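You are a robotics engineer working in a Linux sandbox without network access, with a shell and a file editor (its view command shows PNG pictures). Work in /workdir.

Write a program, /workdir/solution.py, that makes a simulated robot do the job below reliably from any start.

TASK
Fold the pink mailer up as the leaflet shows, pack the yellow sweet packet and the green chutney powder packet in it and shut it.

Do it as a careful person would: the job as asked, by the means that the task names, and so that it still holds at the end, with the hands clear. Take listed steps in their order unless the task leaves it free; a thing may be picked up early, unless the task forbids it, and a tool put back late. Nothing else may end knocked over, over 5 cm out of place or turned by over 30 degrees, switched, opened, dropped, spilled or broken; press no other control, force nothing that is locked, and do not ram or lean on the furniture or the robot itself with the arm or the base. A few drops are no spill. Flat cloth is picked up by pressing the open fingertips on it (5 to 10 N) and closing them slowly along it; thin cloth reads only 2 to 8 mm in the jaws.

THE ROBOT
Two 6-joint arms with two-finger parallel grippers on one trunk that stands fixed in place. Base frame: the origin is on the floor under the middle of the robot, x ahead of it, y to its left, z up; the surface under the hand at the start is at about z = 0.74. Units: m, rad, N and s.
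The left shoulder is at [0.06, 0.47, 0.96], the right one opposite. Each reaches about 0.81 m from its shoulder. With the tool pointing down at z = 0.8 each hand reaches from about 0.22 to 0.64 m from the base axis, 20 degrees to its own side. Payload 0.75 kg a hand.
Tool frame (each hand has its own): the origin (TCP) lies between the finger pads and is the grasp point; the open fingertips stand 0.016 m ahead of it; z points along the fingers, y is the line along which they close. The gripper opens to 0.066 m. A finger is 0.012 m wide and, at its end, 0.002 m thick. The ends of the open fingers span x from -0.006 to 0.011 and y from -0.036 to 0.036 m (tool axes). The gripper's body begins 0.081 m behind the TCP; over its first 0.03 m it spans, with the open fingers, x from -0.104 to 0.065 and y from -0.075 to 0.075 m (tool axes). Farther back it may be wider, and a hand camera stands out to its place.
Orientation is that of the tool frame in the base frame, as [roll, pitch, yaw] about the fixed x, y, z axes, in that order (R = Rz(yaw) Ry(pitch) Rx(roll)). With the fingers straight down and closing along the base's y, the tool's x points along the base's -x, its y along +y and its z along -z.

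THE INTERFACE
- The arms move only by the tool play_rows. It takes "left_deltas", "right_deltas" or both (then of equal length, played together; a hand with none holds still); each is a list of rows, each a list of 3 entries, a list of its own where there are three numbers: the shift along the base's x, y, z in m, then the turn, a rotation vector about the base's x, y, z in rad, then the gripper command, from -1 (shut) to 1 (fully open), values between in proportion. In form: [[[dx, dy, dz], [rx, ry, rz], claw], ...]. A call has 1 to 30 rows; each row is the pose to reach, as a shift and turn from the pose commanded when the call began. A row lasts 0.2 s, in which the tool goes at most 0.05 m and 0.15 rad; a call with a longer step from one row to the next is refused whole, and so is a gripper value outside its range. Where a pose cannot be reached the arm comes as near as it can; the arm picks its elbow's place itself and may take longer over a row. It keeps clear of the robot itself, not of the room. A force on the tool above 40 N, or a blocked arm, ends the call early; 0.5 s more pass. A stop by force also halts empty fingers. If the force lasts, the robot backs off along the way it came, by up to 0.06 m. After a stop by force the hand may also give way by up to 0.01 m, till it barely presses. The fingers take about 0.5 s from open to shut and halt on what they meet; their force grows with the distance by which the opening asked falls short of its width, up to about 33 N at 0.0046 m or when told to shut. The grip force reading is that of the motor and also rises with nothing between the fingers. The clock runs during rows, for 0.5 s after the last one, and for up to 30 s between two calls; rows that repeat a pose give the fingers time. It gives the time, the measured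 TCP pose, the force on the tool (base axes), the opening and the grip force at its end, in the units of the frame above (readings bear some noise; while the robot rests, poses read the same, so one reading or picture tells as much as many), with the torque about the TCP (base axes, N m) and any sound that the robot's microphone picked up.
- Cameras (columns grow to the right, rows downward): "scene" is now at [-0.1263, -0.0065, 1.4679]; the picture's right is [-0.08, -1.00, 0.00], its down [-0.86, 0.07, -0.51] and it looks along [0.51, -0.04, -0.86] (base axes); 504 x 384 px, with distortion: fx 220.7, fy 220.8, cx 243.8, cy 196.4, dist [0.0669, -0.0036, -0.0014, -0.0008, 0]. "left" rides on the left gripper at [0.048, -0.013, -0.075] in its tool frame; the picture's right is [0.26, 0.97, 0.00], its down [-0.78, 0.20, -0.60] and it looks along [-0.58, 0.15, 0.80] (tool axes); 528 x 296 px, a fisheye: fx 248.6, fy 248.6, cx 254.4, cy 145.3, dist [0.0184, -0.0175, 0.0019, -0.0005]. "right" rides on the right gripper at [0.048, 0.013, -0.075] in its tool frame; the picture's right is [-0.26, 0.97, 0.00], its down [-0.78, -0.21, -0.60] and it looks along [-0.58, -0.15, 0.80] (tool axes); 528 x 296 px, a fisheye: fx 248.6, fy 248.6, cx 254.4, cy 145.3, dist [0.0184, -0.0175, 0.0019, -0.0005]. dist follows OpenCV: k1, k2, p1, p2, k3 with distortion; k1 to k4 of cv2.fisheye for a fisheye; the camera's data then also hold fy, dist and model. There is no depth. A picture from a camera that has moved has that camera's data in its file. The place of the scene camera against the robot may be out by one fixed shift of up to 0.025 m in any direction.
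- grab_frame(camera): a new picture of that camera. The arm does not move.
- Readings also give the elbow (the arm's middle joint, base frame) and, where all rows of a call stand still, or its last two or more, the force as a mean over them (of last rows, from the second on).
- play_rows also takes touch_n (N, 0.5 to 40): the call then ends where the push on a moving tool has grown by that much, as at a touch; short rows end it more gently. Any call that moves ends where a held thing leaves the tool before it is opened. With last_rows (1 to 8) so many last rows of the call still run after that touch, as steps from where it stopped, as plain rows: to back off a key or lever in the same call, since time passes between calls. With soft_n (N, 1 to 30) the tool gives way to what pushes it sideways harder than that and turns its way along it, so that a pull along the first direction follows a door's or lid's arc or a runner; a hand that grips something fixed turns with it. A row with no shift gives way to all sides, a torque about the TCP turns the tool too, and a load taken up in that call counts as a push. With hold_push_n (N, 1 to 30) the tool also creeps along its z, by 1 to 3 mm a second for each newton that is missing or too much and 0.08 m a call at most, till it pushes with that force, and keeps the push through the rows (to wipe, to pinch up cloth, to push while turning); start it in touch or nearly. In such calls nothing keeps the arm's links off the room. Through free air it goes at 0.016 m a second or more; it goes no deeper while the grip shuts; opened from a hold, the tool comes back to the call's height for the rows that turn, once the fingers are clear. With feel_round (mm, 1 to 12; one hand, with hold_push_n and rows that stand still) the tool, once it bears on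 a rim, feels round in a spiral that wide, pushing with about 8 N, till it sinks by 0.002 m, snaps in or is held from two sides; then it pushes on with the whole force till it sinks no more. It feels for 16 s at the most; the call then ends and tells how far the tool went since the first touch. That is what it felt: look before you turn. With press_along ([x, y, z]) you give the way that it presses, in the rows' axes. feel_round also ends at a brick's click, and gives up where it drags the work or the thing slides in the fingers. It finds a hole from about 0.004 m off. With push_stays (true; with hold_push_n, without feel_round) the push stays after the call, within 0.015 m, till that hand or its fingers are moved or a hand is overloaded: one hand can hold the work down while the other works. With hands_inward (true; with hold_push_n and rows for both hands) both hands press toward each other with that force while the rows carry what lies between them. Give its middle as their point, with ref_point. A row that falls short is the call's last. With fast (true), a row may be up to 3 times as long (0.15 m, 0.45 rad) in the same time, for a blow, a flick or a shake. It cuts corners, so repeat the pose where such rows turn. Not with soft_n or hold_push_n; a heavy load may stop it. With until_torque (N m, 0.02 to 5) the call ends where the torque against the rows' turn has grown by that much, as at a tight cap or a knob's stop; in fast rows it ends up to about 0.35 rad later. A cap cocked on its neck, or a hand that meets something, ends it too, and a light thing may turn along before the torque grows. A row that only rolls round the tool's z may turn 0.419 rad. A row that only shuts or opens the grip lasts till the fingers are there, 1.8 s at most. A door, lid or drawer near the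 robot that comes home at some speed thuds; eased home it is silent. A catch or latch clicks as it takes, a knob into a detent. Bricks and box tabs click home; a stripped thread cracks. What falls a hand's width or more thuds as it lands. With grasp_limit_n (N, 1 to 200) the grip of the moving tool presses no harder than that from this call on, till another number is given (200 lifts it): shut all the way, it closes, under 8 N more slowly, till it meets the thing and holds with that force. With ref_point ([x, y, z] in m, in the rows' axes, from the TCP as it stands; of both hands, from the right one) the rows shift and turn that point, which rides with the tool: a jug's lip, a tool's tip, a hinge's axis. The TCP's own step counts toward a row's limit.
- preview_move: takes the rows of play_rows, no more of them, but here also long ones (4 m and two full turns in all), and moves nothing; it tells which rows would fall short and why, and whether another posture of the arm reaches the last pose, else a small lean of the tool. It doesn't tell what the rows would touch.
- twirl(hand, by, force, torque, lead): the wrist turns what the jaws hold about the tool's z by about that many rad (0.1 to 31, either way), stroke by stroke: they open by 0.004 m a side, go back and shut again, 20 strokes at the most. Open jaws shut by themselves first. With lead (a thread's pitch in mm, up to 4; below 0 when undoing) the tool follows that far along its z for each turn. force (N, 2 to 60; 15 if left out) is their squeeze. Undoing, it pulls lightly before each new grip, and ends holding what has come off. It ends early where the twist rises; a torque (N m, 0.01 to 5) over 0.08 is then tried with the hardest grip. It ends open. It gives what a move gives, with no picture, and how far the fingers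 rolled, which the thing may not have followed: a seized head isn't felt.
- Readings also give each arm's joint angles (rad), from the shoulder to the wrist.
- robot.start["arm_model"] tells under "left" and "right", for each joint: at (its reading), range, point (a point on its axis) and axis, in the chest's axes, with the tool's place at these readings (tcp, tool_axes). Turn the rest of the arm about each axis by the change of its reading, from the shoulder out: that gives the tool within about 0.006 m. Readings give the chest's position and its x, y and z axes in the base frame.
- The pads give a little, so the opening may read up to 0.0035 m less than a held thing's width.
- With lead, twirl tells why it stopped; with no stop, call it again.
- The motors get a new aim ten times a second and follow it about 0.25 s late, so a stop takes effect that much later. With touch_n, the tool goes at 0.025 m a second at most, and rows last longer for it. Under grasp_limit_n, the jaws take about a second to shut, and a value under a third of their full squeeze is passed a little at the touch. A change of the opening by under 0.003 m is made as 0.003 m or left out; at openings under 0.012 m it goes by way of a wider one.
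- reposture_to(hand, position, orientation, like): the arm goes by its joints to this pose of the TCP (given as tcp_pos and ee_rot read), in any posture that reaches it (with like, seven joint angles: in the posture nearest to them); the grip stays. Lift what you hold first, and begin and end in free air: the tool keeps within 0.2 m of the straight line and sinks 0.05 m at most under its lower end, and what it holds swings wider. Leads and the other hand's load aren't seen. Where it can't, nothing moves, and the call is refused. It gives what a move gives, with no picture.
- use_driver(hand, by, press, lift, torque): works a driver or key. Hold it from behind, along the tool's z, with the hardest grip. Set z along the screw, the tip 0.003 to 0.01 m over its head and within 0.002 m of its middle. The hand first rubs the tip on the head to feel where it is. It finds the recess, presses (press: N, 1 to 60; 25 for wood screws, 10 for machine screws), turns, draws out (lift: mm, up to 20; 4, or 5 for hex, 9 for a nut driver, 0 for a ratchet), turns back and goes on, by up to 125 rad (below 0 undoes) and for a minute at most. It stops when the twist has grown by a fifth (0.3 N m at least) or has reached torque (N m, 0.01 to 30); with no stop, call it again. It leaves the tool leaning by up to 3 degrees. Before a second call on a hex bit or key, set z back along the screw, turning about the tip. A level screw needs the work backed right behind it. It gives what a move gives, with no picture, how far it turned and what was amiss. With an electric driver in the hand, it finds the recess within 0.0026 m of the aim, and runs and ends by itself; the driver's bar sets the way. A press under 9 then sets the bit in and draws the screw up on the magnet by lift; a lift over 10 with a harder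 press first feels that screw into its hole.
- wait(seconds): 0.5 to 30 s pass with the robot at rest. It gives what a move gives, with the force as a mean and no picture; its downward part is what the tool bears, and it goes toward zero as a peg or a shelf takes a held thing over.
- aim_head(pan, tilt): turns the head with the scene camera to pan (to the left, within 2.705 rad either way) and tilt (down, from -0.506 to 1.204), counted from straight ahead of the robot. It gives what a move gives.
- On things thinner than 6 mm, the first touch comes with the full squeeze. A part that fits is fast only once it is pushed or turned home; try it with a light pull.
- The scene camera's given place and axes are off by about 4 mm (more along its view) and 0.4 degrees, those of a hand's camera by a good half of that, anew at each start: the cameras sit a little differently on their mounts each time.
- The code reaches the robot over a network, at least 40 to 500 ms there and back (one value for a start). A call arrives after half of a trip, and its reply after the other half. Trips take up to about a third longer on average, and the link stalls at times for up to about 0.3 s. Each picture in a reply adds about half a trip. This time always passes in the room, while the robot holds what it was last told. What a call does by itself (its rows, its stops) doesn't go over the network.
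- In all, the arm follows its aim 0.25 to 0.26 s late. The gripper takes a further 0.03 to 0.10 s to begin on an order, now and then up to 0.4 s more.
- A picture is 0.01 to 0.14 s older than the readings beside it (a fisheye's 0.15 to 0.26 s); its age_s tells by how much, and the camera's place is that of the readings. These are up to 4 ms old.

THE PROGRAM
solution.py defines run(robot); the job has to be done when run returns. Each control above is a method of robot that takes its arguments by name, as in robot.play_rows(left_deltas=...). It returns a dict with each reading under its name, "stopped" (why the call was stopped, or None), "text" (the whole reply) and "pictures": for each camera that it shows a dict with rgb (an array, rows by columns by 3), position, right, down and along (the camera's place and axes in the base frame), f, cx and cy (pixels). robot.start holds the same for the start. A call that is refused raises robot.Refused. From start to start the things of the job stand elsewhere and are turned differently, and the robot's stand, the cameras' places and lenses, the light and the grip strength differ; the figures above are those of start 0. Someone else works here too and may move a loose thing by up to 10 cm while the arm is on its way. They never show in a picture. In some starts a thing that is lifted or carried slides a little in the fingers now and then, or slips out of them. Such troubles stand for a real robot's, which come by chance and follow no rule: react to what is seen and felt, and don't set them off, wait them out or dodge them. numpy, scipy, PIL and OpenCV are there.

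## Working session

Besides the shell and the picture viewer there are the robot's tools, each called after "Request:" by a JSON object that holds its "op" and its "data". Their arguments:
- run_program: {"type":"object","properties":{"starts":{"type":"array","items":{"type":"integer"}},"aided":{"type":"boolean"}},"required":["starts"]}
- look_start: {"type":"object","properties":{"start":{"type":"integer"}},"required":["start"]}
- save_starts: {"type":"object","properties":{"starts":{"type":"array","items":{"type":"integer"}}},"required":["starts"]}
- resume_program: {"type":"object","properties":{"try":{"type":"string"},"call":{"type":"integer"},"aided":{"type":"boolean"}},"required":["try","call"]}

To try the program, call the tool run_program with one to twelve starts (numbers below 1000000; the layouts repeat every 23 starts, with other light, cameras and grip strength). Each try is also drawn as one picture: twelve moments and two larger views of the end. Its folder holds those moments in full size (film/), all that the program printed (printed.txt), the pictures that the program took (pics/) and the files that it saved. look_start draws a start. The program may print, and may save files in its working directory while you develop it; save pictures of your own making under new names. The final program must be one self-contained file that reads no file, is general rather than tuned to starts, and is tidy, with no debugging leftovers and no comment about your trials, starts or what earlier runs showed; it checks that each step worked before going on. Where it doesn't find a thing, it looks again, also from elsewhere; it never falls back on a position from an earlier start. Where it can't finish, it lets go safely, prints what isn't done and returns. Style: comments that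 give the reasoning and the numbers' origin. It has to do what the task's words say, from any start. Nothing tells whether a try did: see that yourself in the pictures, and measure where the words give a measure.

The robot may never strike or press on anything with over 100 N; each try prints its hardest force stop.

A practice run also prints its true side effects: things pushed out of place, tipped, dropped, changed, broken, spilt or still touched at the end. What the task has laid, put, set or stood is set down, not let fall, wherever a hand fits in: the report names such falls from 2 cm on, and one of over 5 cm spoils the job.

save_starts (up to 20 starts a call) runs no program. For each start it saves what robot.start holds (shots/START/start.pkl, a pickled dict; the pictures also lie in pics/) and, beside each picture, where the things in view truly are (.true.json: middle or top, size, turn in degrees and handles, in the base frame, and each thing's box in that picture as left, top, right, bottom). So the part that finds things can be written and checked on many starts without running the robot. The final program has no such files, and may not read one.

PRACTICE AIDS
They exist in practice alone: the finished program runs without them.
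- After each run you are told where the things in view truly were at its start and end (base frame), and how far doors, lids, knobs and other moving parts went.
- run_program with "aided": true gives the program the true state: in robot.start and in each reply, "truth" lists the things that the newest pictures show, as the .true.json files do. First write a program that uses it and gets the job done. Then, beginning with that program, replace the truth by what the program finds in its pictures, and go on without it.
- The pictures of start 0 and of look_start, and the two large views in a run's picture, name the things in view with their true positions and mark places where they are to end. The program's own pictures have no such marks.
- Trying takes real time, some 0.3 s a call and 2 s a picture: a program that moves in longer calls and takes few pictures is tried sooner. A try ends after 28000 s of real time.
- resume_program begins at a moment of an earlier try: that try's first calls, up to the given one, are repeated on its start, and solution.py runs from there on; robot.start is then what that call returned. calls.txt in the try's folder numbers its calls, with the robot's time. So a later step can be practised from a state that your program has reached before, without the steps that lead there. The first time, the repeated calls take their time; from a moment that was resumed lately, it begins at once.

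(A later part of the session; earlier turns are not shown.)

```bash
cd /workdir; cat dev/lib2.py dev/st.py
```

```text
import numpy as np, cv2, pickle
from scipy.spatial.transform import Rotation as Rot
np.set_printoptions(precision=4,suppress=True,linewidth=200)
HANDS=('left','right'); SIDE={'left':1,'right':-1}
U,V,UP=np.eye(3)
def unit(v):
    v=np.array(v,float); return v/np.linalg.norm(v)
def frame(z, y):
    z=unit(z); y=np.array(y,float); y=unit(y-z*(y@z))
    return np.column_stack([np.cross(y,z),y,z])
def rot(axis,deg): return Rot.from_rotvec(unit(axis)*np.radians(deg)).as_matrix()
def expm(v): return Rot.from_rotvec(v).as_matrix()
def logm(R): return Rot.from_matrix(R).as_rotvec()
def Rz(a): c,s=np.cos(a),np.sin(a); return np.array([[c,-s,0],[s,c,0],[0,0,1]])
def Ry(a): c,s=np.cos(a),np.sin(a); return np.array([[c,0,s],[0,1,0],[-s,0,c]])
def wrap(a): return (a+np.pi)%(2*np.pi)-np.pi
def shoulder(h): return np.array([0.06,0.47*SIDE[h],0.96])
def ik(h,p,R,near=None):
    s=-SIDE[h]; w=np.array(p)-0.1997*R[:,2]-shoulder(h)
    a=np.arctan2(w[1],w[0]); r=np.hypot(w[0],w[1]); d=np.linalg.norm(w)
    L1,L2,off=0.3058,0.3,np.arctan2(0.0595,0.3)
    e=np.arccos(np.clip((d*d-L1*L1-L2*L2)/(2*L1*L2),-1,1))
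    q2=np.arctan2(r,w[2])-np.arctan2(L2*np.sin(e),L1+L2*np.cos(e))-off; q4=e+off
    M=(Rz(a)@Ry(q2+q4)).T@R
    q6=np.arccos(np.clip(M[2,2],-1,1)); q5=np.arctan2(M[1,2],M[0,2]); q7=np.arctan2(M[2,1],-M[2,0])
    q=np.array([s*a,q2,q4,s*q5,q6,s*q7])
    if near is not None:
        o=q.copy(); o[3]=wrap(o[3]+np.pi); o[4]*=-1; o[5]=wrap(o[5]+np.pi)
        if abs(wrap(o[3]-near[3]))<abs(wrap(q[3]-near[3])): q=o
    return q
def fk(h,q):
    s=-SIDE[h]; A=Rz(s*q[0]); sh=shoulder(h)
    el=sh+A@Ry(q[1])@[0.0595,0,0.3]; R4=A@Ry(q[1]+q[2]); w=el+R4@[0,0,0.3]
    R5=R4@Rz(s*q[3]); R6=R5@Ry(q[4]); R=R6@Rz(s*q[5]); p=w+0.1997*R[:,2]
    ax=np.array([s*A[:,2],A[:,1],A[:,1],s*R4[:,2],R5[:,1],s*R6[:,2]])
    J=np.vstack([np.cross(ax,p-np.array([sh,sh,el,w,w,w])).T,ax.T])
    return p,R,J
DEAD=np.array([4.9,1.9,6.5,2,1.8,4.1])/1000; SAG=np.array([0,53.6,34,95,41,0])/1000
KP=np.array([43,265,227,78,37,10.4])
LOG=[]; DRY=None
class Arm:
    def __init__(s,h):
        s.h=h; s.off=np.zeros(6); s.shift=np.zeros(3); s.tilt=np.eye(3); s.dir=np.zeros(6); s.bias=np.zeros(6); s.push=np.zeros(3)
    def true(s,q):
        p,R,_=fk(s.h,q+s.off); sh=shoulder(s.h); return sh+s.tilt@(p-sh)+s.shift,s.tilt@R
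    def joints(s,p,R,near=None):
        sh=shoulder(s.h); return ik(s.h,sh+s.tilt.T@(p-s.shift-sh),s.tilt.T@R,near)-s.off
    def order(s,q,push):
        p,R,J=fk(s.h,q); at=lambda z:J[:3]+np.cross(J[3:].T,z*R[:,2]).T; lever=at(-0.08)[2]; dead=DEAD.copy(); dead[1]+=0.0225*abs(lever[1])
        return q+SAG*lever+[0,0.0054,0,0,0,0]+dead*s.dir+s.bias+at(0.016).T@push/KP
class Bot:
    def __init__(s,robot):
        s.robot=robot; s.arm={h:Arm(h) for h in HANDS}; s.T={}; s.A={}; s.n=0; s.take(robot.start); s.M=(np.zeros(3),np.eye(3))
        for h,a in s.arm.items():
            a.cmd=fk(h,a.q)[:2]; a.goal=a.q.copy(); a.grip=s.r[h+'_grip_width']
    def take(s,r):
        s.live=r.get('truth') or getattr(s,'live',[])
        for t in r.get('truth',[]): s.T[t['name'].replace('pink mailer ','')]=t
        if 'left_tcp_pos' not in r: return
        s.r=r
        for h,a in s.arm.items():
            near=np.array(r[h+'_joint angles'])[[0,1,3,4,5,6]]
            p=np.array(r[h+'_tcp_pos']); q=near.copy()
            pq,_,J=fk(h,q); a.q=q+np.linalg.lstsq(np.vstack([J[:3]/0.0001,np.eye(6)/0.0005]),np.r_[(p-pq)/0.0001,np.zeros(6)],rcond=None)[0]
    def local(s,p,R): return s.M[1].T@(p-s.M[0]),s.M[1].T@R
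    def world(s,p,R): return s.M[0]+s.M[1]@p,s.M[1]@R
    def at(s,h): return s.local(*s.arm[h].true(s.arm[h].q))
    def aim(s,h): return s.local(*s.arm[h].true(s.arm[h].goal))
    def sync(s,h,p,R):
        a=s.arm[h]; s.take(s.robot.reposture_to(hand=h,position=list(map(float,p)),orientation=Rot.from_matrix(R).as_euler('xyz').tolist())); s.n+=1
        a.cmd=(np.array(p,float),R); a.goal=a.q.copy(); a.dir[:]=0
    def send(s,orders,**opt):
        """orders: hand -> list of (q_cmd, width)"""
        prev={h:s.arm[h].cmd for h in orders}; first={h:fk(h,L[0][0])[:2] for h,L in orders.items()}
        n=int(max(max(np.linalg.norm(first[h][0]-prev[h][0])/0.045,np.linalg.norm(logm(first[h][1]@prev[h][1].T))/0.14) for h in orders))
        if n:
            print('  bridge',n)
            for h,L in orders.items(): q0=ik(h,*prev[h],L[0][0]); orders[h]=[(q0+(L[0][0]-q0)*(i+1)/(n+2),L[0][1]) for i in range(n+1)]+L
        N=len(next(iter(orders.values())))
        for i in range(0,N,30):
            kw={}; last={}
            for h,L in orders.items():
                a=s.arm[h]; rows=[]
                for q,g in L[i:i+30]:
                    p,R,_=fk(h,q); rows.append([(p-a.cmd[0]).tolist(),logm(R@a.cmd[1].T).tolist(),float(np.clip(g/0.033-1,-1,1))])
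                kw[h+'_deltas']=rows; last[h]=(p,R),g
            s.take(s.robot.play_rows(**kw,**opt)); s.n+=1
            for h in orders:
                a=s.arm[h]; a.cmd,a.grip=last[h]; LOG.append((h,s.n,a.goal.copy(),ik(h,*a.cmd,a.q),a.q.copy(),a.dir.copy(),np.r_[s.r.get(h+'_mean force',s.r[h+'_force']),s.r[h+'_wrist_torque']]))
            odd=[l for l in s.r['text'].split('\n') if not l.startswith(('t:','left_','right_','chest','head','left joints','right joints','stops so'))]
            if odd: print('  >>',odd)
            if s.r['stopped'] or any('reach' in l or 'short' in l for l in odd):
                for h in orders:
                    a=s.arm[h]; a.cmd=fk(h,a.q)[:2]; a.goal=a.q.copy(); a.push=np.zeros(3)
                raise SystemExit('stopped')
        return True
    def go(s,left=None,right=None,v=0.025,w=0.1,hold=1,joint=False,**opt):
        """waypoints: dict(p,R,g,f) in the mailer frame"""
        paths={h:(p if isinstance(p,list) else [p]) for h,p in (('left',left),('right',right)) if p is not None}
        K=max(len(p) for p in paths.values()); orders={h:[] for h in paths}
        for k in range(K):
            seg={}; n=1
            for h,P in paths.items():
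                a=s.arm[h]; t=P[min(k,len(P)-1)]; p0,R0=s.aim(h); g0=orders[h][-1][1] if orders[h] else a.grip
                p1,R1=np.array(t.get('p',p0),float),t.get('R',R0); f1=s.M[1]@t['f'] if 'f' in t else a.push
                q1=a.joints(*s.world(p1,R1),None if joint else a.goal); rv=logm(R1@R0.T)
                if q1[2]<0.3 or q1[1]>1.22 or q1[4]>2.19 or abs(q1[5])>3.05 or abs(q1[4])<0.15: print('  !reach',h,k,q1)
                seg[h]=(p0,R0,p1,rv,a.goal.copy(),q1,a.push,f1,g0,t.get('g',g0))
                n=max(n,t.get('n',1),np.linalg.norm(p1-p0)/v,np.linalg.norm(rv)/w,abs(q1-a.goal).max()/(w if joint else 1.5*w),np.linalg.norm(f1-a.push)/4)
                if joint: n=max(n,abs(q1-a.goal)[:3].max()*0.5/v)
            n=int(np.ceil(n-1e-6))
            if joint:
                for h,(p0,R0,p1,rv,q0,q1,*_) in seg.items():
                    Rs=[fk(h,q0+f*(q1-q0))[1] for f in np.linspace(0,1,9)]
                    n=max(n,int(np.ceil(8*max(np.linalg.norm(logm(A@B.T)) for A,B in zip(Rs,Rs[1:]))/0.13)))
                if DRY:
                    for f in (0.2,0.4,0.6,0.8):
                        for h,(p0,R0,p1,rv,q0,q1,*_) in seg.items(): s.arm[h].goal=q0+f*(q1-q0)
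                        DRY(s,[],{h:g[8]+f*(g[9]-g[8]) for h,g in seg.items()},True)
                    for h,g in seg.items(): s.arm[h].goal=g[4].copy()
            for h,(p0,R0,p1,rv,q0,q1,f0,f1,g0,g1) in seg.items():
                a=s.arm[h]
                for i in range(1,n+1):
                    f=i/n
                    q=q0+f*(q1-q0) if joint else a.joints(*s.world(p0+f*(p1-p0),expm(rv*f)@R0),a.goal)
                    a.dir=np.clip(a.dir+np.clip((q-a.goal)/0.001,-1,1),-1,1); a.goal=q; a.push=f0+f*(f1-f0)
                    if f0.any() and not f1.any(): a.bias=a.bias*(n-i)/(n-i+1)
                    orders[h].append((a.order(q,a.push),g0+f*(g1-g0)))
            if DRY: DRY(s,[P[min(k,len(P)-1)] for P in paths.values()],{h:o[-1][1] for h,o in orders.items()})
        for h in orders: orders[h]+=[orders[h][-1]]*hold
        return s.send(orders,**opt)
    def settle(s,*hands,tol=0.001,tries=4):
        for _ in range(tries):
            orders={}
            for h in hands:
                a=s.arm[h]; e=a.goal-a.q
                if np.linalg.norm(a.true(a.q)[0]-a.true(a.goal)[0])<tol: continue
                big=abs(e)>0.001; same=big&(e*a.dir>0)
                a.bias=np.clip(a.bias+np.where(same,e,0.5*e*big),-0.02,0.02); a.dir=np.where(big,np.sign(e),a.dir*0.5)
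                orders[h]=[(a.order(a.goal,a.push),a.grip)]*2
            if not orders: return
            s.send(orders)
    def pic(s,c):
        r=s.robot.grab_frame(camera=c); s.take(r); s.n+=1
        return r['pictures'][c]
    def show(s,tag='',hands=HANDS,tip=(0,0,0.016)):
        out=f'[{s.n}] {tag}'
        for h in hands:
            p,R=s.at(h); p=p+R@tip; g,G=s.aim(h); e=p-g-G@tip; f=s.M[1].T@np.array(s.r.get(h+'_mean force',s.r[h+'_force']))
            out+=f' {h[0].upper()} {(p*1000).round(1)} e{(e*1000).round(1)} f{f.round().astype(int)} g{s.r[h+"_grip_width"]*1000:.0f}'
        print(' '.join(out.split())); checkpoint(s)
    def truepose(s):
        import sys; sys.path.insert(0,'/workdir/dev'); import geo
        ab=lambda n:''.join(w[0] for w in n.split()); P=[];Q=[]
        m=s.T['pink mailer']; c=np.array(m['centre'][:2]); yaw=np.radians(m['yaw']+90); num=den=0
        live=[t for t in s.live if 'pivot' in t and ab(t['name'].replace('pink mailer ','')) in('low','row','fw','bw')]
        ax=[np.arctan2(t['axis'][1],t['axis'][0]) for t in live]
        if ax: yaw+=np.mean([(a-yaw+np.pi/4)%(np.pi/2)-np.pi/4 for a in ax])
        return c,yaw
    def ang(s):
        ab=lambda n:''.join(w[0] for w in n.split())
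        m=s.T['pink mailer']; c,yaw=s.truepose(); d=s.M[1].T@(np.r_[c,0.74]-s.M[0])*1000; live=[t['name'].replace('pink mailer ','') for t in s.live]
        now={ab(k):round(t['now']) for k,t in sorted(s.T.items()) if 'now' in t}; was=getattr(s,'was',{}); s.was=now
        print(f"   d({d[0]:.0f},{d[1]:.0f},{np.degrees(yaw-np.arctan2(s.M[1][1,0],s.M[1][0,0])):.1f})",'tilt %s'%m['tilt'] if m['tilt'] else '',' '.join(f"{k}={a}" for k,a in now.items() if a!=was.get(k,0)),'| ?',*[ab(k) for k,t in s.T.items() if 'now' in t and k not in live and ab(k) in getattr(s,'watch',())])
    def mailer(s):
        c,yaw=s.truepose(); s.M=np.r_[c,0.74],Rz(yaw)
    def wait(s,t): s.take(s.robot.wait(seconds=t)); s.n+=1
def tipat(p,R,y=0,**k): return dict(p=np.array(p)/1000-R@np.array([0,y/1000,0.016]),R=R,**k)
def cal3(b):
    for h,off,sh,tl in (('left',[21,7,-3,-79,-31,-38],[-8,-9,0],[8,-4,0]),('right',[11,-2,-8,-36,-21,4],[-8,4,-1],[-10,1,0])):
        a=b.arm[h]; a.off=np.array(off)/1000; a.shift=np.array(sh)/1000; a.tilt=expm(np.array(tl)/1000)
STATES={}
def checkpoint(b):
    STATES[b.n]=pickle.dumps({k:v for k,v in b.__dict__.items() if k not in('robot','r','arm')}|{'arm':{h:a.__dict__ for h,a in b.arm.items()}})
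    pickle.dump(STATES,open('states.pkl','wb')); pickle.dump(LOG,open('log.pkl','wb'))
def restore(robot,run,n):
    b=Bot(robot); d=pickle.loads(pickle.load(open(f'/workdir/runs/{run}/states.pkl','rb'))[n])
    for h,a in d.pop('arm').items(): b.arm[h].__dict__.update(a)
    b.__dict__.update(d); b.take(robot.start); return b

def cs(a): return np.cos(np.radians(a)),np.sin(np.radians(a))
def tip(p,R,g=0,finger=0,**k):
    """fingertip (finger +-1 on tool +-y, 0 middle) at p (mm) with gap g (mm)"""
    return dict(p=(np.array(p,float)-R@np.array([0,finger*g/2,16]))/1000,R=R,g=g/1000,**k)
def hinged(T,t):
    R,o=T; return dict(t,p=R@t['p']+o/1000,R=R@t['R'])
def fold(h,d,a,T=None):
    R=rot(np.cross([*d,0],UP),a); h3=np.array([*h,1.3]); R0,t0=T or (np.eye(3),np.zeros(3)); return R0@R,R0@(h3-R@h3)+t0
HAND={1:'left',-1:'right'}
K={1:'l',-1:'r'}
def one(b,s,path,**k): return b.go(**{HAND[s]:path},**k)
def both(b,f,**k): return b.go(**{HAND[s]:f(s) for s in (1,-1)},**k)
def lean(s,tilt,back=0,roll=0):
    """tool leaning toward its own side by tilt and toward the lid by back; roll 0: D405 to the lid, 90: to the other hand, 180: to the robot"""
    return rot(V,back)@rot(U,-s*tilt)@rot(UP,-s*roll)@frame([0,0,-1],[0,1,0])
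def fly(b,**t): return b.go(**t,joint=True,v=0.04,w=0.13,hold=0)
def fly1(b,s,t): return fly(b,**{HAND[s]:t})
def press(b,s,at,R,f=20):
    one(b,s,[tip([*at,14],R)],hold=0); one(b,s,[tip([*at,2],R),dict(f=[0,0,-f])],v=0.005)
def unpress(b,s,up=30):
    p,R=b.aim(HAND[s]); one(b,s,[dict(f=[0,0,0]),dict(p=p+[0,0,up/1000])],hold=0)
def finger_at(b,s,finger):
    p,R=b.at(HAND[s]); return 1000*p+R@[0,finger*b.r[HAND[s]+'_grip_width']*500,16]
def scoop(b,s,hinge,out,L,tool,finger,name,angles,N=4.5,P=20):
    """tool(angle) gives the orientation"""
    hinge=np.array(hinge,float); out=np.array(out,float); edge=hinge+L*out; h=HAND[s]; R=tool(0); side=np.cross(UP,out)
    def st():
        if DRY: return ''
        p=finger_at(b,s,finger)-hinge; c,y=b.truepose(); d=b.M[1].T@(np.r_[c,0.74]-b.M[0])*1000
        return f"(r{np.hypot(p@out,p[2]):.1f},a{np.degrees(np.arctan2(p[2],p@out)):.1f},s{p@side:.1f}) d{d[0]:.0f},{d[1]:.0f} w{b.T[name]['now']:.1f} |"
    one(b,s,[tip(edge+5*out+14*UP,R,66,finger)],hold=0)
    for w in (-3,-6):
        one(b,s,[tip(edge+5*out+w*UP,R,66,finger)],v=0.004); at=finger_at(b,s,finger) if not DRY else edge+5*out
        if at[2]>w+1 or DRY: break
    o=st(); g=66-2*((at-edge)@out+1.5)/abs(R[:,1]@out)
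    b.go(**{h:tip(edge-1.5*out+(at[2]-1.5)*UP,R,g,finger,f=-N*out,n=4),HAND[-s]:dict(f=N*out-P*UP)},hold=2); o+=st()
    for T in angles:
        b.go(**{h:[tip(polar(hinge,out,L-1.5,t),tool(t),g,finger,f=polar([0,0,0],out,-N,t)+polar([0,0,0],out,2,t+90),n=2,A={ab(name):t}) for t in T],
            HAND[-s]:[dict(f=N*cs(t)[0]*out-P*UP) for t in T]},v=0.004); o+=st()
    print(name,o); b.show('scooped',[h]); b.pic(h)
    b.go(**{h:tip(polar(hinge,out,L+3,T[-1]-8),tool(T[-1]),g,finger,f=0*out,n=3,A={ab(name):T[-1]/2}),HAND[-s]:dict(f=-P*UP)},hold=1); b.ang()
    return g
def ab(n): return ''.join(w[0] for w in n.split())
WORD={1:'left ',-1:'right '}
def polar(hinge,out,r,a):
    c,n=cs(a); return np.array(hinge,float)+r*(c*np.array(out,float)+n*UP)
def fork(s,theta,r,v,pitch=0,lead=0,tool=None,g=66,gap=0,**kw):
    """lower fingertip behind the back wall/lid (at theta), r from its hinge"""
    c,n=cs(pitch); R=rot(U,s*lead)@frame([-n,-s*c,0],[0,0,-s])
    p=fold((56.5,0),(1,0),theta); return tip(p[0]@[56.5+r,s*v,-gap]+p[1],fold((56.5,0),(1,0),theta if tool is None else tool)[0]@R,g,s,A={'bw':theta},**kw)
```

```bash
cd /workdir; for f in s1 s2 s3 s4 e8 r dry p2; do echo "### $f"; cat dev/$f.py; done
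```

```text
### s1
def lift_lid(b,s):
    h=HAND[s]; k=K[s]; out=s*V; F=(0,s*0.033,0.016)
    RH=lean(-s,25,-10,170)
    fly(b,**{HAND[-s]:tip([170,-s*45,70],RH),h:tip([180,s*140,70],lean(s,15),66,s)})
    press(b,-s,[170,-s*45],RH)
    scoop(b,s,[180,s*79.5,0],out,53.3,lambda t:lean(s,15),s,WORD[s]+'lid wing',((5,12),(20,),(27,),(34,)))
    RH=lean(-s,15,0,160)
    b.go(**{h:[tip([178,s*145,25],lean(s,35),66,s),tip([178,s*145,8],lean(s,61),66,s)],HAND[-s]:[dict(f=[0,0,0],p=b.aim(HAND[-s])[0]+[0,0,0.025]),tip([-15,-s*20,30],RH)]},hold=0)
    press(b,-s,[-15,-s*20],RH); b.show('held'); b.ang()
    one(b,s,[fork(s,0,121,140,0,29,gap=-1.2),fork(s,0,121,112,0,29,gap=-1.2)],v=0.008); b.show('under',[h],F); b.ang(); b.pic(h)
    one(b,s,[fork(s,8,121,105,0,24),fork(s,16,119,92,0,17),fork(s,24,114,75,5,12)],v=0.008); b.show('24',[h],F); b.pic(h); b.ang()
    one(b,s,[fork(s,36,104,62,12,10),fork(s,55,92,62,18,10)],v=0.012); b.show('55',[h],F); b.ang()
    one(b,s,[fork(s,72,88,66,22,10),fork(s,88,88,66,22,10)],v=0.012); b.show('88',[h],F); b.ang(); b.pic(h)
    b.wait(4)
    one(b,s,[fork(s,70,88,66,22,10),fork(s,52,88,66,20,10),fork(s,36,100,68,18,10),fork(s,36,125,165,18,10)],v=0.02); b.A['bw']=45; b.A[k+'lw']=12; b.show('rest',[h],F); b.ang()
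    unpress(b,-s,50)
def home(s,roll=90): return tip([-40,s*210,130],lean(s,15,0,roll))
def drag(b,x,y,yaw=0):
    R={s:lean(s,15,0,70) for s in (1,-1)}
    fly(b,**{HAND[s]:tip([0,s*125,60],R[s]) for s in (1,-1)})
    both(b,lambda s:tip([0,s*125,14],R[s]),hold=0)
    both(b,lambda s:[tip([0,s*125,2],R[s]),dict(f=[0,0,-4])],v=0.005); b.show('drag')
    b.M=np.array([x,y,0.74]),Rz(yaw)
    both(b,lambda s:tip([0,s*125,2],R[s]),v=0.01); b.show('dragged'); b.ang()
    for s in (1,-1): a=b.arm[HAND[s]]; a.goal=a.q.copy()
    both(b,lambda s:[dict(f=[0,0,0]),dict(p=b.aim(HAND[s])[0]+[0,0,0.04])])
### s2
def start_front(b,s):
    h=HAND[s]; k=K[s]; RH=lean(-s,37,3,-150); F=(0,s*0.033,0.016)
    fly(b,**{HAND[-s]:tip([-42,-s*12,60],RH),h:tip([-82,s*143,70],lean(s,15),66,s)})
    press(b,-s,[-42,-s*12],RH)
    scoop(b,s,[-82,s*87.4,0],s*V,50.1,lambda t:lean(s,15),s,WORD[s]+'front ear',((5,12),(20,),(28,)),N=4)
    def under(t,v,lead,r=44,**k): return tip(polar([-56.5,s*v,1.3],-U,r,t),rot(V,t*0.85)@lean(s,90-lead),66,s,A={'fw':t},**k)
    one(b,s,[tip([-100,s*148,25],lean(s,35),66,s),tip([-100,s*148,8],lean(s,61),66,s),under(0,144,29)],hold=0)
    one(b,s,[under(0,95,29)],v=0.008); b.show('under',[h],F); b.ang()
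    one(b,s,[under(8,92,27,f=3*UP),under(20,91,23,f=3.5*UP+U)],v=0.006); b.show('20',[h],F); b.ang()
    one(b,s,[under(32,91,20,f=3.2*UP+1.8*U)],v=0.006); b.show('32',[h],F); b.ang(); b.pic(h); b.wait(4)
    one(b,s,[under(20,91,23,f=0*UP),under(10,94,27),under(6,150,28)|dict(A={'fw':15,k+'fe':12})],v=0.015,hold=0); b.ang()
    b.go(**{h:[tip([-96,s*160,70],lean(s,30),66,s)],HAND[-s]:[dict(f=[0,0,0],p=b.aim(HAND[-s])[0]+[0,0,0.025]),tip([25,-s*18,28],RH)]},hold=0)
def front_wall(b,s,top=153):
    h=HAND[s]; RH=lean(-s,37,3,-150); v=s*38; H=np.array([-56.5,v,1.3]); finger=s; tool=lean(s,0,-8,-90)
    press(b,-s,[25,-s*18],RH)
    fly1(b,s,tip([-126,v,50],tool,50,finger)); b.mailer()
    def at(t,side,g,r=62,deep=0,**k): return tip(polar(H,-U,r,t)+polar([0,0,0],-U,1.3,t-90)-deep*UP,lean(s,side,-8,-90),g,finger,A={'fw':t},**k)
    one(b,s,[tip([-124,v,3],tool,50,finger)],hold=0); b.show('again',[h],(0,finger*0.025,0.016)); b.ang()
    one(b,s,[at(14,0,50,63,12,f=2*U),at(30,0,50,62,12,f=2*U+2*UP)],v=0.005);  b.show('28',[h],(0,finger*0.025,0.016)); b.ang()
    one(b,s,[at(45,5,46,61,12,f=2.5*U+1.5*UP),at(60,12,40,60,12),at(75,20,34,60,11,f=3*U)],v=0.008); b.show('75',[h],(0,finger*0.017,0.016)); b.ang()
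    push=lambda t,f:polar([0,0,0],-U,f,t+90); F=(0,finger*0.011,0.016)
    one(b,s,[at(90,22,28,52),at(105,22,24,52),at(120,22,22,52,f=push(120,3.8))],v=0.008); b.show('120',[h],F); b.ang()
    one(b,s,[at(t,22,22,52,f=push(t,t/32)) for t in (130,140)],v=0.005); b.show('140',[h],F); b.ang()
    one(b,s,[at(top,22,22,52,f=push(top,5))],v=0.005); b.show('top',[h],F); b.ang(); b.settle(h); b.show('settled',[h],F); b.pic(h); b.ang()
    b.wait(11); b.ang()
    one(b,s,[at(135,22,22,52,f=push(135,2)),at(110,22,28,52,f=0*U),at(90,22,34,53),at(78,22,46,56)|dict(A={'fw':91}),at(78,22,46,56,-40)|dict(A={})],v=0.012); b.show('front done'); b.ang()
    unpress(b,-s,75)
def stylus(s,swing,tilt,roll): return rot(UP,-s*swing)@lean(s,tilt,0,roll)
BK=[27,62,75,22,38,65]
def on_back(s,t,r=54,v=72,f=0,off=0,BK=BK):
    T=fold((56.5,0),(1,0),t); k=np.clip((t-70)/83,0,1); R=stylus(s,*(np.array(BK[:3])*(1-k)+k*np.array(BK[3:]))); n=T[0][:,2]
    return tip(T[0]@[56.5+r,s*v,-off-6*abs(n@R[:,0])-2*abs(n@R[:,1])]+T[1],R,0,f=f*n,A={'bw':t})
def back_wall(b,s,top=153):
    h=HAND[s]; F=(0,s*0.027,0.016); RH=lean(-s,50,0,70)
    fly(b,**{HAND[-s]:tip([0,-s*160,90],RH),h:tip([-30,s*190,110],lean(s,30,0,0),66)})
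    fly(b,**{HAND[-s]:tip([0,-s*142,40],RH),h:fork(s,28,110,175,18,10,g=54)|dict(A={})})
    press(b,-s,[0,-s*142],RH); b.mailer()
    one(b,s,[fork(s,28,88,66,18,10,g=54)|dict(A={}),fork(s,45,76,68,20,8,g=54),fork(s,65,60,70,24,4,g=54),fork(s,90,56,72,25,0,g=54)],v=0.012); b.show('90',[h],F); b.ang()
    one(b,s,[fork(s,t,56,72,25,0,95,g=54,f=polar([0,0,0],U,2.5,t+90)) for t in (105,120,130)],v=0.008); b.show('130',[h],F); b.ang(); b.wait(3)
    one(b,s,[fork(s,t,56,72,25,0,min(t,95),g=54,f=[0,0,0]) for t in (110,90,75,62)]+[fork(s,62,90,165,25,0,g=54)|dict(A={'bw':72})],v=0.015,hold=0); b.ang()
    one(b,s,[on_back(s,66,70,150,off=10)|dict(A={}),on_back(s,66,off=6)|dict(A={})],hold=0)
    one(b,s,[on_back(s,t,f=(t-60)/20) for t in (75,90,105,120,130,140)],v=0.008); b.show('140',[h]); b.ang()
    one(b,s,[on_back(s,top,f=5)],v=0.005); b.show('top',[h]); b.ang(); b.settle(h); b.show('settled',[h]); b.pic(h); b.ang(); b.wait(11); b.ang()
    one(b,s,[on_back(s,t,f=max(0,t-110)/15) for t in (135,120,105,90,80)]+[on_back(s,80,70,160,off=8)|dict(A={'bw':91})],v=0.015); b.show('back wall done'); b.ang()
    unpress(b,-s,50)
### s3
def on_ear(s,e,wall,a,R,r=40,high=20,off=0,force=0):
    T=fold((0,s*87.4),(0,s),a,fold((e*56.5,0),(e,0),wall)); n=-T[0][:,2]
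    p=T[0]@[e*(56.5+high),s*(87.4+r),0]+T[1]+n*(off+6*abs(n@R[:,0])+2*abs(n@R[:,1]))
    return tip(p,R,0,f=-force*n,A={K[s]+('fe' if e<0 else 'be'):a})
def on_front(s,t,r=55,v=70,f=0,off=0):
    T=fold((-56.5,0),(-1,0),t); R=lean(s,12,-14,0); n=T[0][:,2]
    return tip(T[0]@[-56.5-r,s*v,-off-6*abs(n@R[:,0])-2*abs(n@R[:,1])]+T[1],R,0,f=f*n,A={'fw':t})
def ears(b,s,last=False):
    h=HAND[s]; RH=lean(-s,18,-4,160)
    def tool(e,a): return stylus(s,-max(a,0)/6,54,8) if e>0 else stylus(s,-7,57,88)
    fly(b,**{HAND[-s]:[tip([-50,-s*170,100],lean(-s,25,-8,150)),tip([-20,-s*25,95],RH)],h:[tip([-40,s*170,100],lean(s,25,0,90)),tip([-90,s*175,90],tool(-1,0))]})
    press(b,-s,[-14,-s*20],RH); b.pic('scene'); b.mailer()
    for e in (-1,1):
        wall=b.T['front wall' if e<0 else 'back wall']['now'] if not DRY else 88
        at=lambda a,**k:on_ear(s,e,wall if a<100 else min(wall,86),a,tool(e,a),high=20,r=k.pop('r',38),**k)
        one(b,s,[at(0,r=85,off=20)|dict(A={}),at(-22,r=75,off=12)|dict(A={}),at(-28,off=12)|dict(A={})],hold=0)
        one(b,s,[at(a,force=0.5+a/120) for a in (-15,10,30,50,70,90)],v=0.012); b.show('90',[h]); b.ang()
        one(b,s,[at(a,force=1.8) for a in (105,120,135,148)],v=0.008); b.show('148',[h]); b.pic(h); b.ang(); b.wait(11); b.ang()
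        one(b,s,[at(a) for a in (120,100,80,70)]+[at(70,off=40)|dict(A={K[s]+('fe' if e<0 else 'be'):88})],v=0.015,hold=0); b.show('ear',[h]); b.ang()
        one(b,s,[tip([0,s*170,60],tool(1,0))],hold=0)
    if last:
        for on,e in ((on_back,1),(on_front,-1)):
            one(b,s,[on(s,72,v=150,off=10)|dict(A={}),on(s,72,off=4)|dict(A={})],hold=0)
            one(b,s,[on(s,82,f=0.5),on(s,90.5,f=1.2)],v=0.005,hold=2); b.show('square',[h]); b.ang()
            one(b,s,[on(s,80,off=3)|dict(A={}),on(s,80,v=150,off=10)|dict(A={}),tip([0,s*170,60],lean(s,48,0,60))],hold=0); b.ang()
    unpress(b,-s,90)
### s4
def on_side(s,a,b,r):
    """point on the underside of the inner wall, r from its hinge, and the direction that folds it"""
    T=fold((0,s*160.6),(0,s),b/2,fold((0,s*153.8),(0,s),b/2,fold((0,s*90.8),(0,s),a)))
    return T[0]@[0,s*(160.6+r),0]+T[1],T[0][:,2],{K[s]+'ow':a,K[s]+'wt':b/2,K[s]+'iw':b/2}
def raise_side(b,s):
    h=HAND[s]; k=K[s]; RH=lean(-s,12,0,160); out=s*V; F=(0,s*0.033,0.016)
    fly(b,**{HAND[-s]:[tip([-30,-s*130,150],lean(-s,20,0,140)),tip([-10,-s*22,130],RH)],h:[tip([-20,s*190,150],lean(s,20,0,60),66,s),tip([0,s*226,60],lean(s,15),66,s)]})
    press(b,-s,[-5,-s*22],RH)
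    scoop(b,s,[0,s*157,0],out,63.3,lambda t:lean(s,15),s,WORD[s]+'inner wall',((5,12),(20,30),(40,50),(60,)),N=3.5)
    def at(a,bend,r=32,f=0):
        p,n,A=on_side(s,a,bend,r); return tip(p,lean(s,61),66,s,A=A,f=f*n)
    one(b,s,[tip([0,s*232,35],lean(s,35),66,s),tip([0,s*230,12],lean(s,61),66,s),tip([0,s*222,5],lean(s,61),66,s)],hold=0)
    one(b,s,[at(0,10)],v=0.008); b.show('under',[h],F); b.ang()
    one(b,s,[at(a,15+a/8,f=0.8) for a in (8,20,32,45)],v=0.012); b.show('45',[h],F); b.ang()
    one(b,s,[at(a,15+a/8,f=1.2) for a in (60,75,85,95)],v=0.012); b.show('93',[h],F); b.pic(h); b.ang(); b.wait(10); b.ang()
    one(b,s,[at(80,20),at(60,15),at(42,12),at(36,12,90)|dict(A=on_side(s,55,15,0)[2])],v=0.02,hold=0); b.show('side up',[h],F); b.ang()
    unpress(b,-s,120)
def roll_sides(b):
    def tool(s,tilt): return rot(U,-s*tilt)@lean(s,0,-20*np.clip((32-tilt)/24,0,1))
    def at(s,a,bend,tilt,r=45,f=0,off=0,g=None):
        p,n,A=on_side(s,a,bend,r); p=p-off*n+8*U
        if g is None: g=66 if bend<90 else min(66,(93-s*p[1])/cs(tilt)[0])
        return tip(p,tool(s,tilt),g,-s,A=A,f=f*n)
    fly(b,**{HAND[s]:[tip([-30,s*150,170],lean(s,20,-10,80),66),at(s,48,15,45,100,off=45)|dict(A={})] for s in (1,-1)})
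    both(b,lambda s:[at(s,48,15,50,off=20)|dict(A={})],hold=0)
    for T in (((52,15,50,0),(70,22,48,0.5),(85,28,45,1),(92,35,45,1.5)),((92,50,42,2),(92,70,38,2),(92,90,32,2)),((91,105,27,2),(91,120,21,2)),((90,135,15,2),(90,150,9,2)),((90,162,4,1),(90,172,0,0))):
        both(b,lambda s:[at(s,a,bend,tilt,f=f) for a,bend,tilt,f in T],v=0.008); b.show(str(T[-1][1])); b.pic('left'); b.ang()
    both(b,lambda s:tip([8,s*87.4,19],tool(s,0),0,n=3),hold=3); b.show('shut'); b.pic('left'); b.ang(); b.wait(3)
    both(b,lambda s:[tip([8,s*87.4,19],tool(s,0),40,n=3)],hold=2); b.show('open'); b.pic('left'); b.ang()
### e8
def run(robot):
    b=Bot(robot); cal3(b); b.mailer()
    for s in (1,-1): b.sync(HAND[s],*b.world(np.array([0,s*0.16,0.2]),lean(s,10)))
    lift_lid(b,1)
    if b.T['back wall']['now']<20: return
    b.mailer(); drag(b,0.39,0); b.pic('scene'); b.ang(); b.mailer(); b.show('dragged'); front_wall(b,1)
### r
def run(robot):
    b=restore(robot,'037_start3',92)
    for a in b.arm.values(): a.bias[:]=0
    ears(b,1); b.show('left ears'); ears(b,-1,True); b.pic('scene'); b.ang(); b.mailer(); b.show('ears')
    raise_side(b,-1); b.pic('scene'); b.ang(); b.mailer(); b.show('right up')
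    raise_side(b,1); b.pic('scene'); b.ang(); b.mailer(); b.show('sides up')
### dry
import sys,re; sys.path.insert(0,'/workdir/dev')
import lib2, geo, numpy as np, cv2
from lib2 import *
class Fake:
    def __init__(s):
        s.start=pickle.load(open('/workdir/shots/3/start.pkl','rb'))
class DryBot(Bot):
    def take(s,r):
        if r: Bot.take(s,r)
    def sync(s,h,p,R): a=s.arm[h]; a.q=a.goal=ik(h,p,R); a.cmd=(p,R)
    def send(s,orders,**opt):
        for h,L in orders.items(): a=s.arm[h]; a.q=a.goal.copy(); a.grip=L[-1][1]; s.rows+=len(L)/len(orders)
        return True
    def pic(s,c): pass
    def wait(s,t): pass
    def ang(s): pass
    def mailer(s): pass
    def settle(s,*a,**k): pass
    def show(s,tag='',*a,**k):
        if s.on: print('--',tag); IM.append(geo.draw(s.A,s.last,s.M,tag=tag,views=s.views))
IM=[]
def hook(b,ts,gs,quiet=False):
    for t in ts: b.A.update(t.get('A',{}))
    b.last={h:(*b.aim(h),gs.get(h,b.arm[h].grip)) for h in HANDS}
    if not b.on: return
    import io,contextlib; o=io.StringIO()
    with contextlib.redirect_stdout(o): geo.check(b.A,b.last,b.M,lim=b.lim)
    parts=o.getvalue().strip().split('|'); out=''
    for p in parts[1:]:
        p=p.strip()
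        if p.startswith('LR'): out+=' '+p if int(p.split(':')[1])<25 else ''; continue
        h='left' if p[0]=='L' else 'right'; w=[x for x in p.split()[3:] if not (x[0]=='f' and int(x.split(':')[1])>=-3 and 'PLAT' not in x)]
        q=b.arm[h].goal; odd=h in gs and (int(p.split()[1][1:])>575 or q[4]<0.4 or q[4]>2.1 or abs(q[5])>2.9 or abs(q[3])>2.9)
        if odd or w: out+=f' {p[0]}{(b.aim(h)[0]*1000).round().astype(int)}'.replace('  ',' ')+(f' {p.split()[1]} q5={q[3]:.1f} q6={q[4]:.1f} q7={q[5]:.1f}' if odd else '')+' '+' '.join(w)
    if out: print('~' if quiet else '',out)
lib2.DRY=hook
def bot(x=0.39,y=0,yaw=0,A={},lim=6):
    b=DryBot(Fake()); b.M=geo.MM(x,y,yaw); b.A=dict(A); b.on=True; b.lim=lim; b.rows=0; b.views=((180,30),(270,15)); return b
def save(cols=5):
    T=IM+[IM[0]*0]*(-len(IM)%cols); cv2.imwrite('/workdir/v/a.png',np.vstack([np.hstack(T[i:i+cols]) for i in range(0,len(T),cols)]))
def load(*names):
    G=dict(lib2.__dict__)
    for n in names: exec(open(f'/workdir/dev/{n}.py').read(),G)
    return G
### p2
from dry import *
G=load('st','s1','s2','s3'); b=bot(0.385,A={'bw':92,'fw':85,'llw':8,'lfe':-27,'rfe':-27,'lbe':-27,'rbe':-27}); 
b.sync('left',*b.world(*list(G['on_back'](1,80,70,160,off=8).values())[:2])); b.sync('right',*b.world(np.array([0,-0.152,0.062]),G['lean'](-1,50,0,70)))
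G['ears'](b,1); G['ears'](b,-1,True); IM[:]=IM[-6:]; save(6)
```

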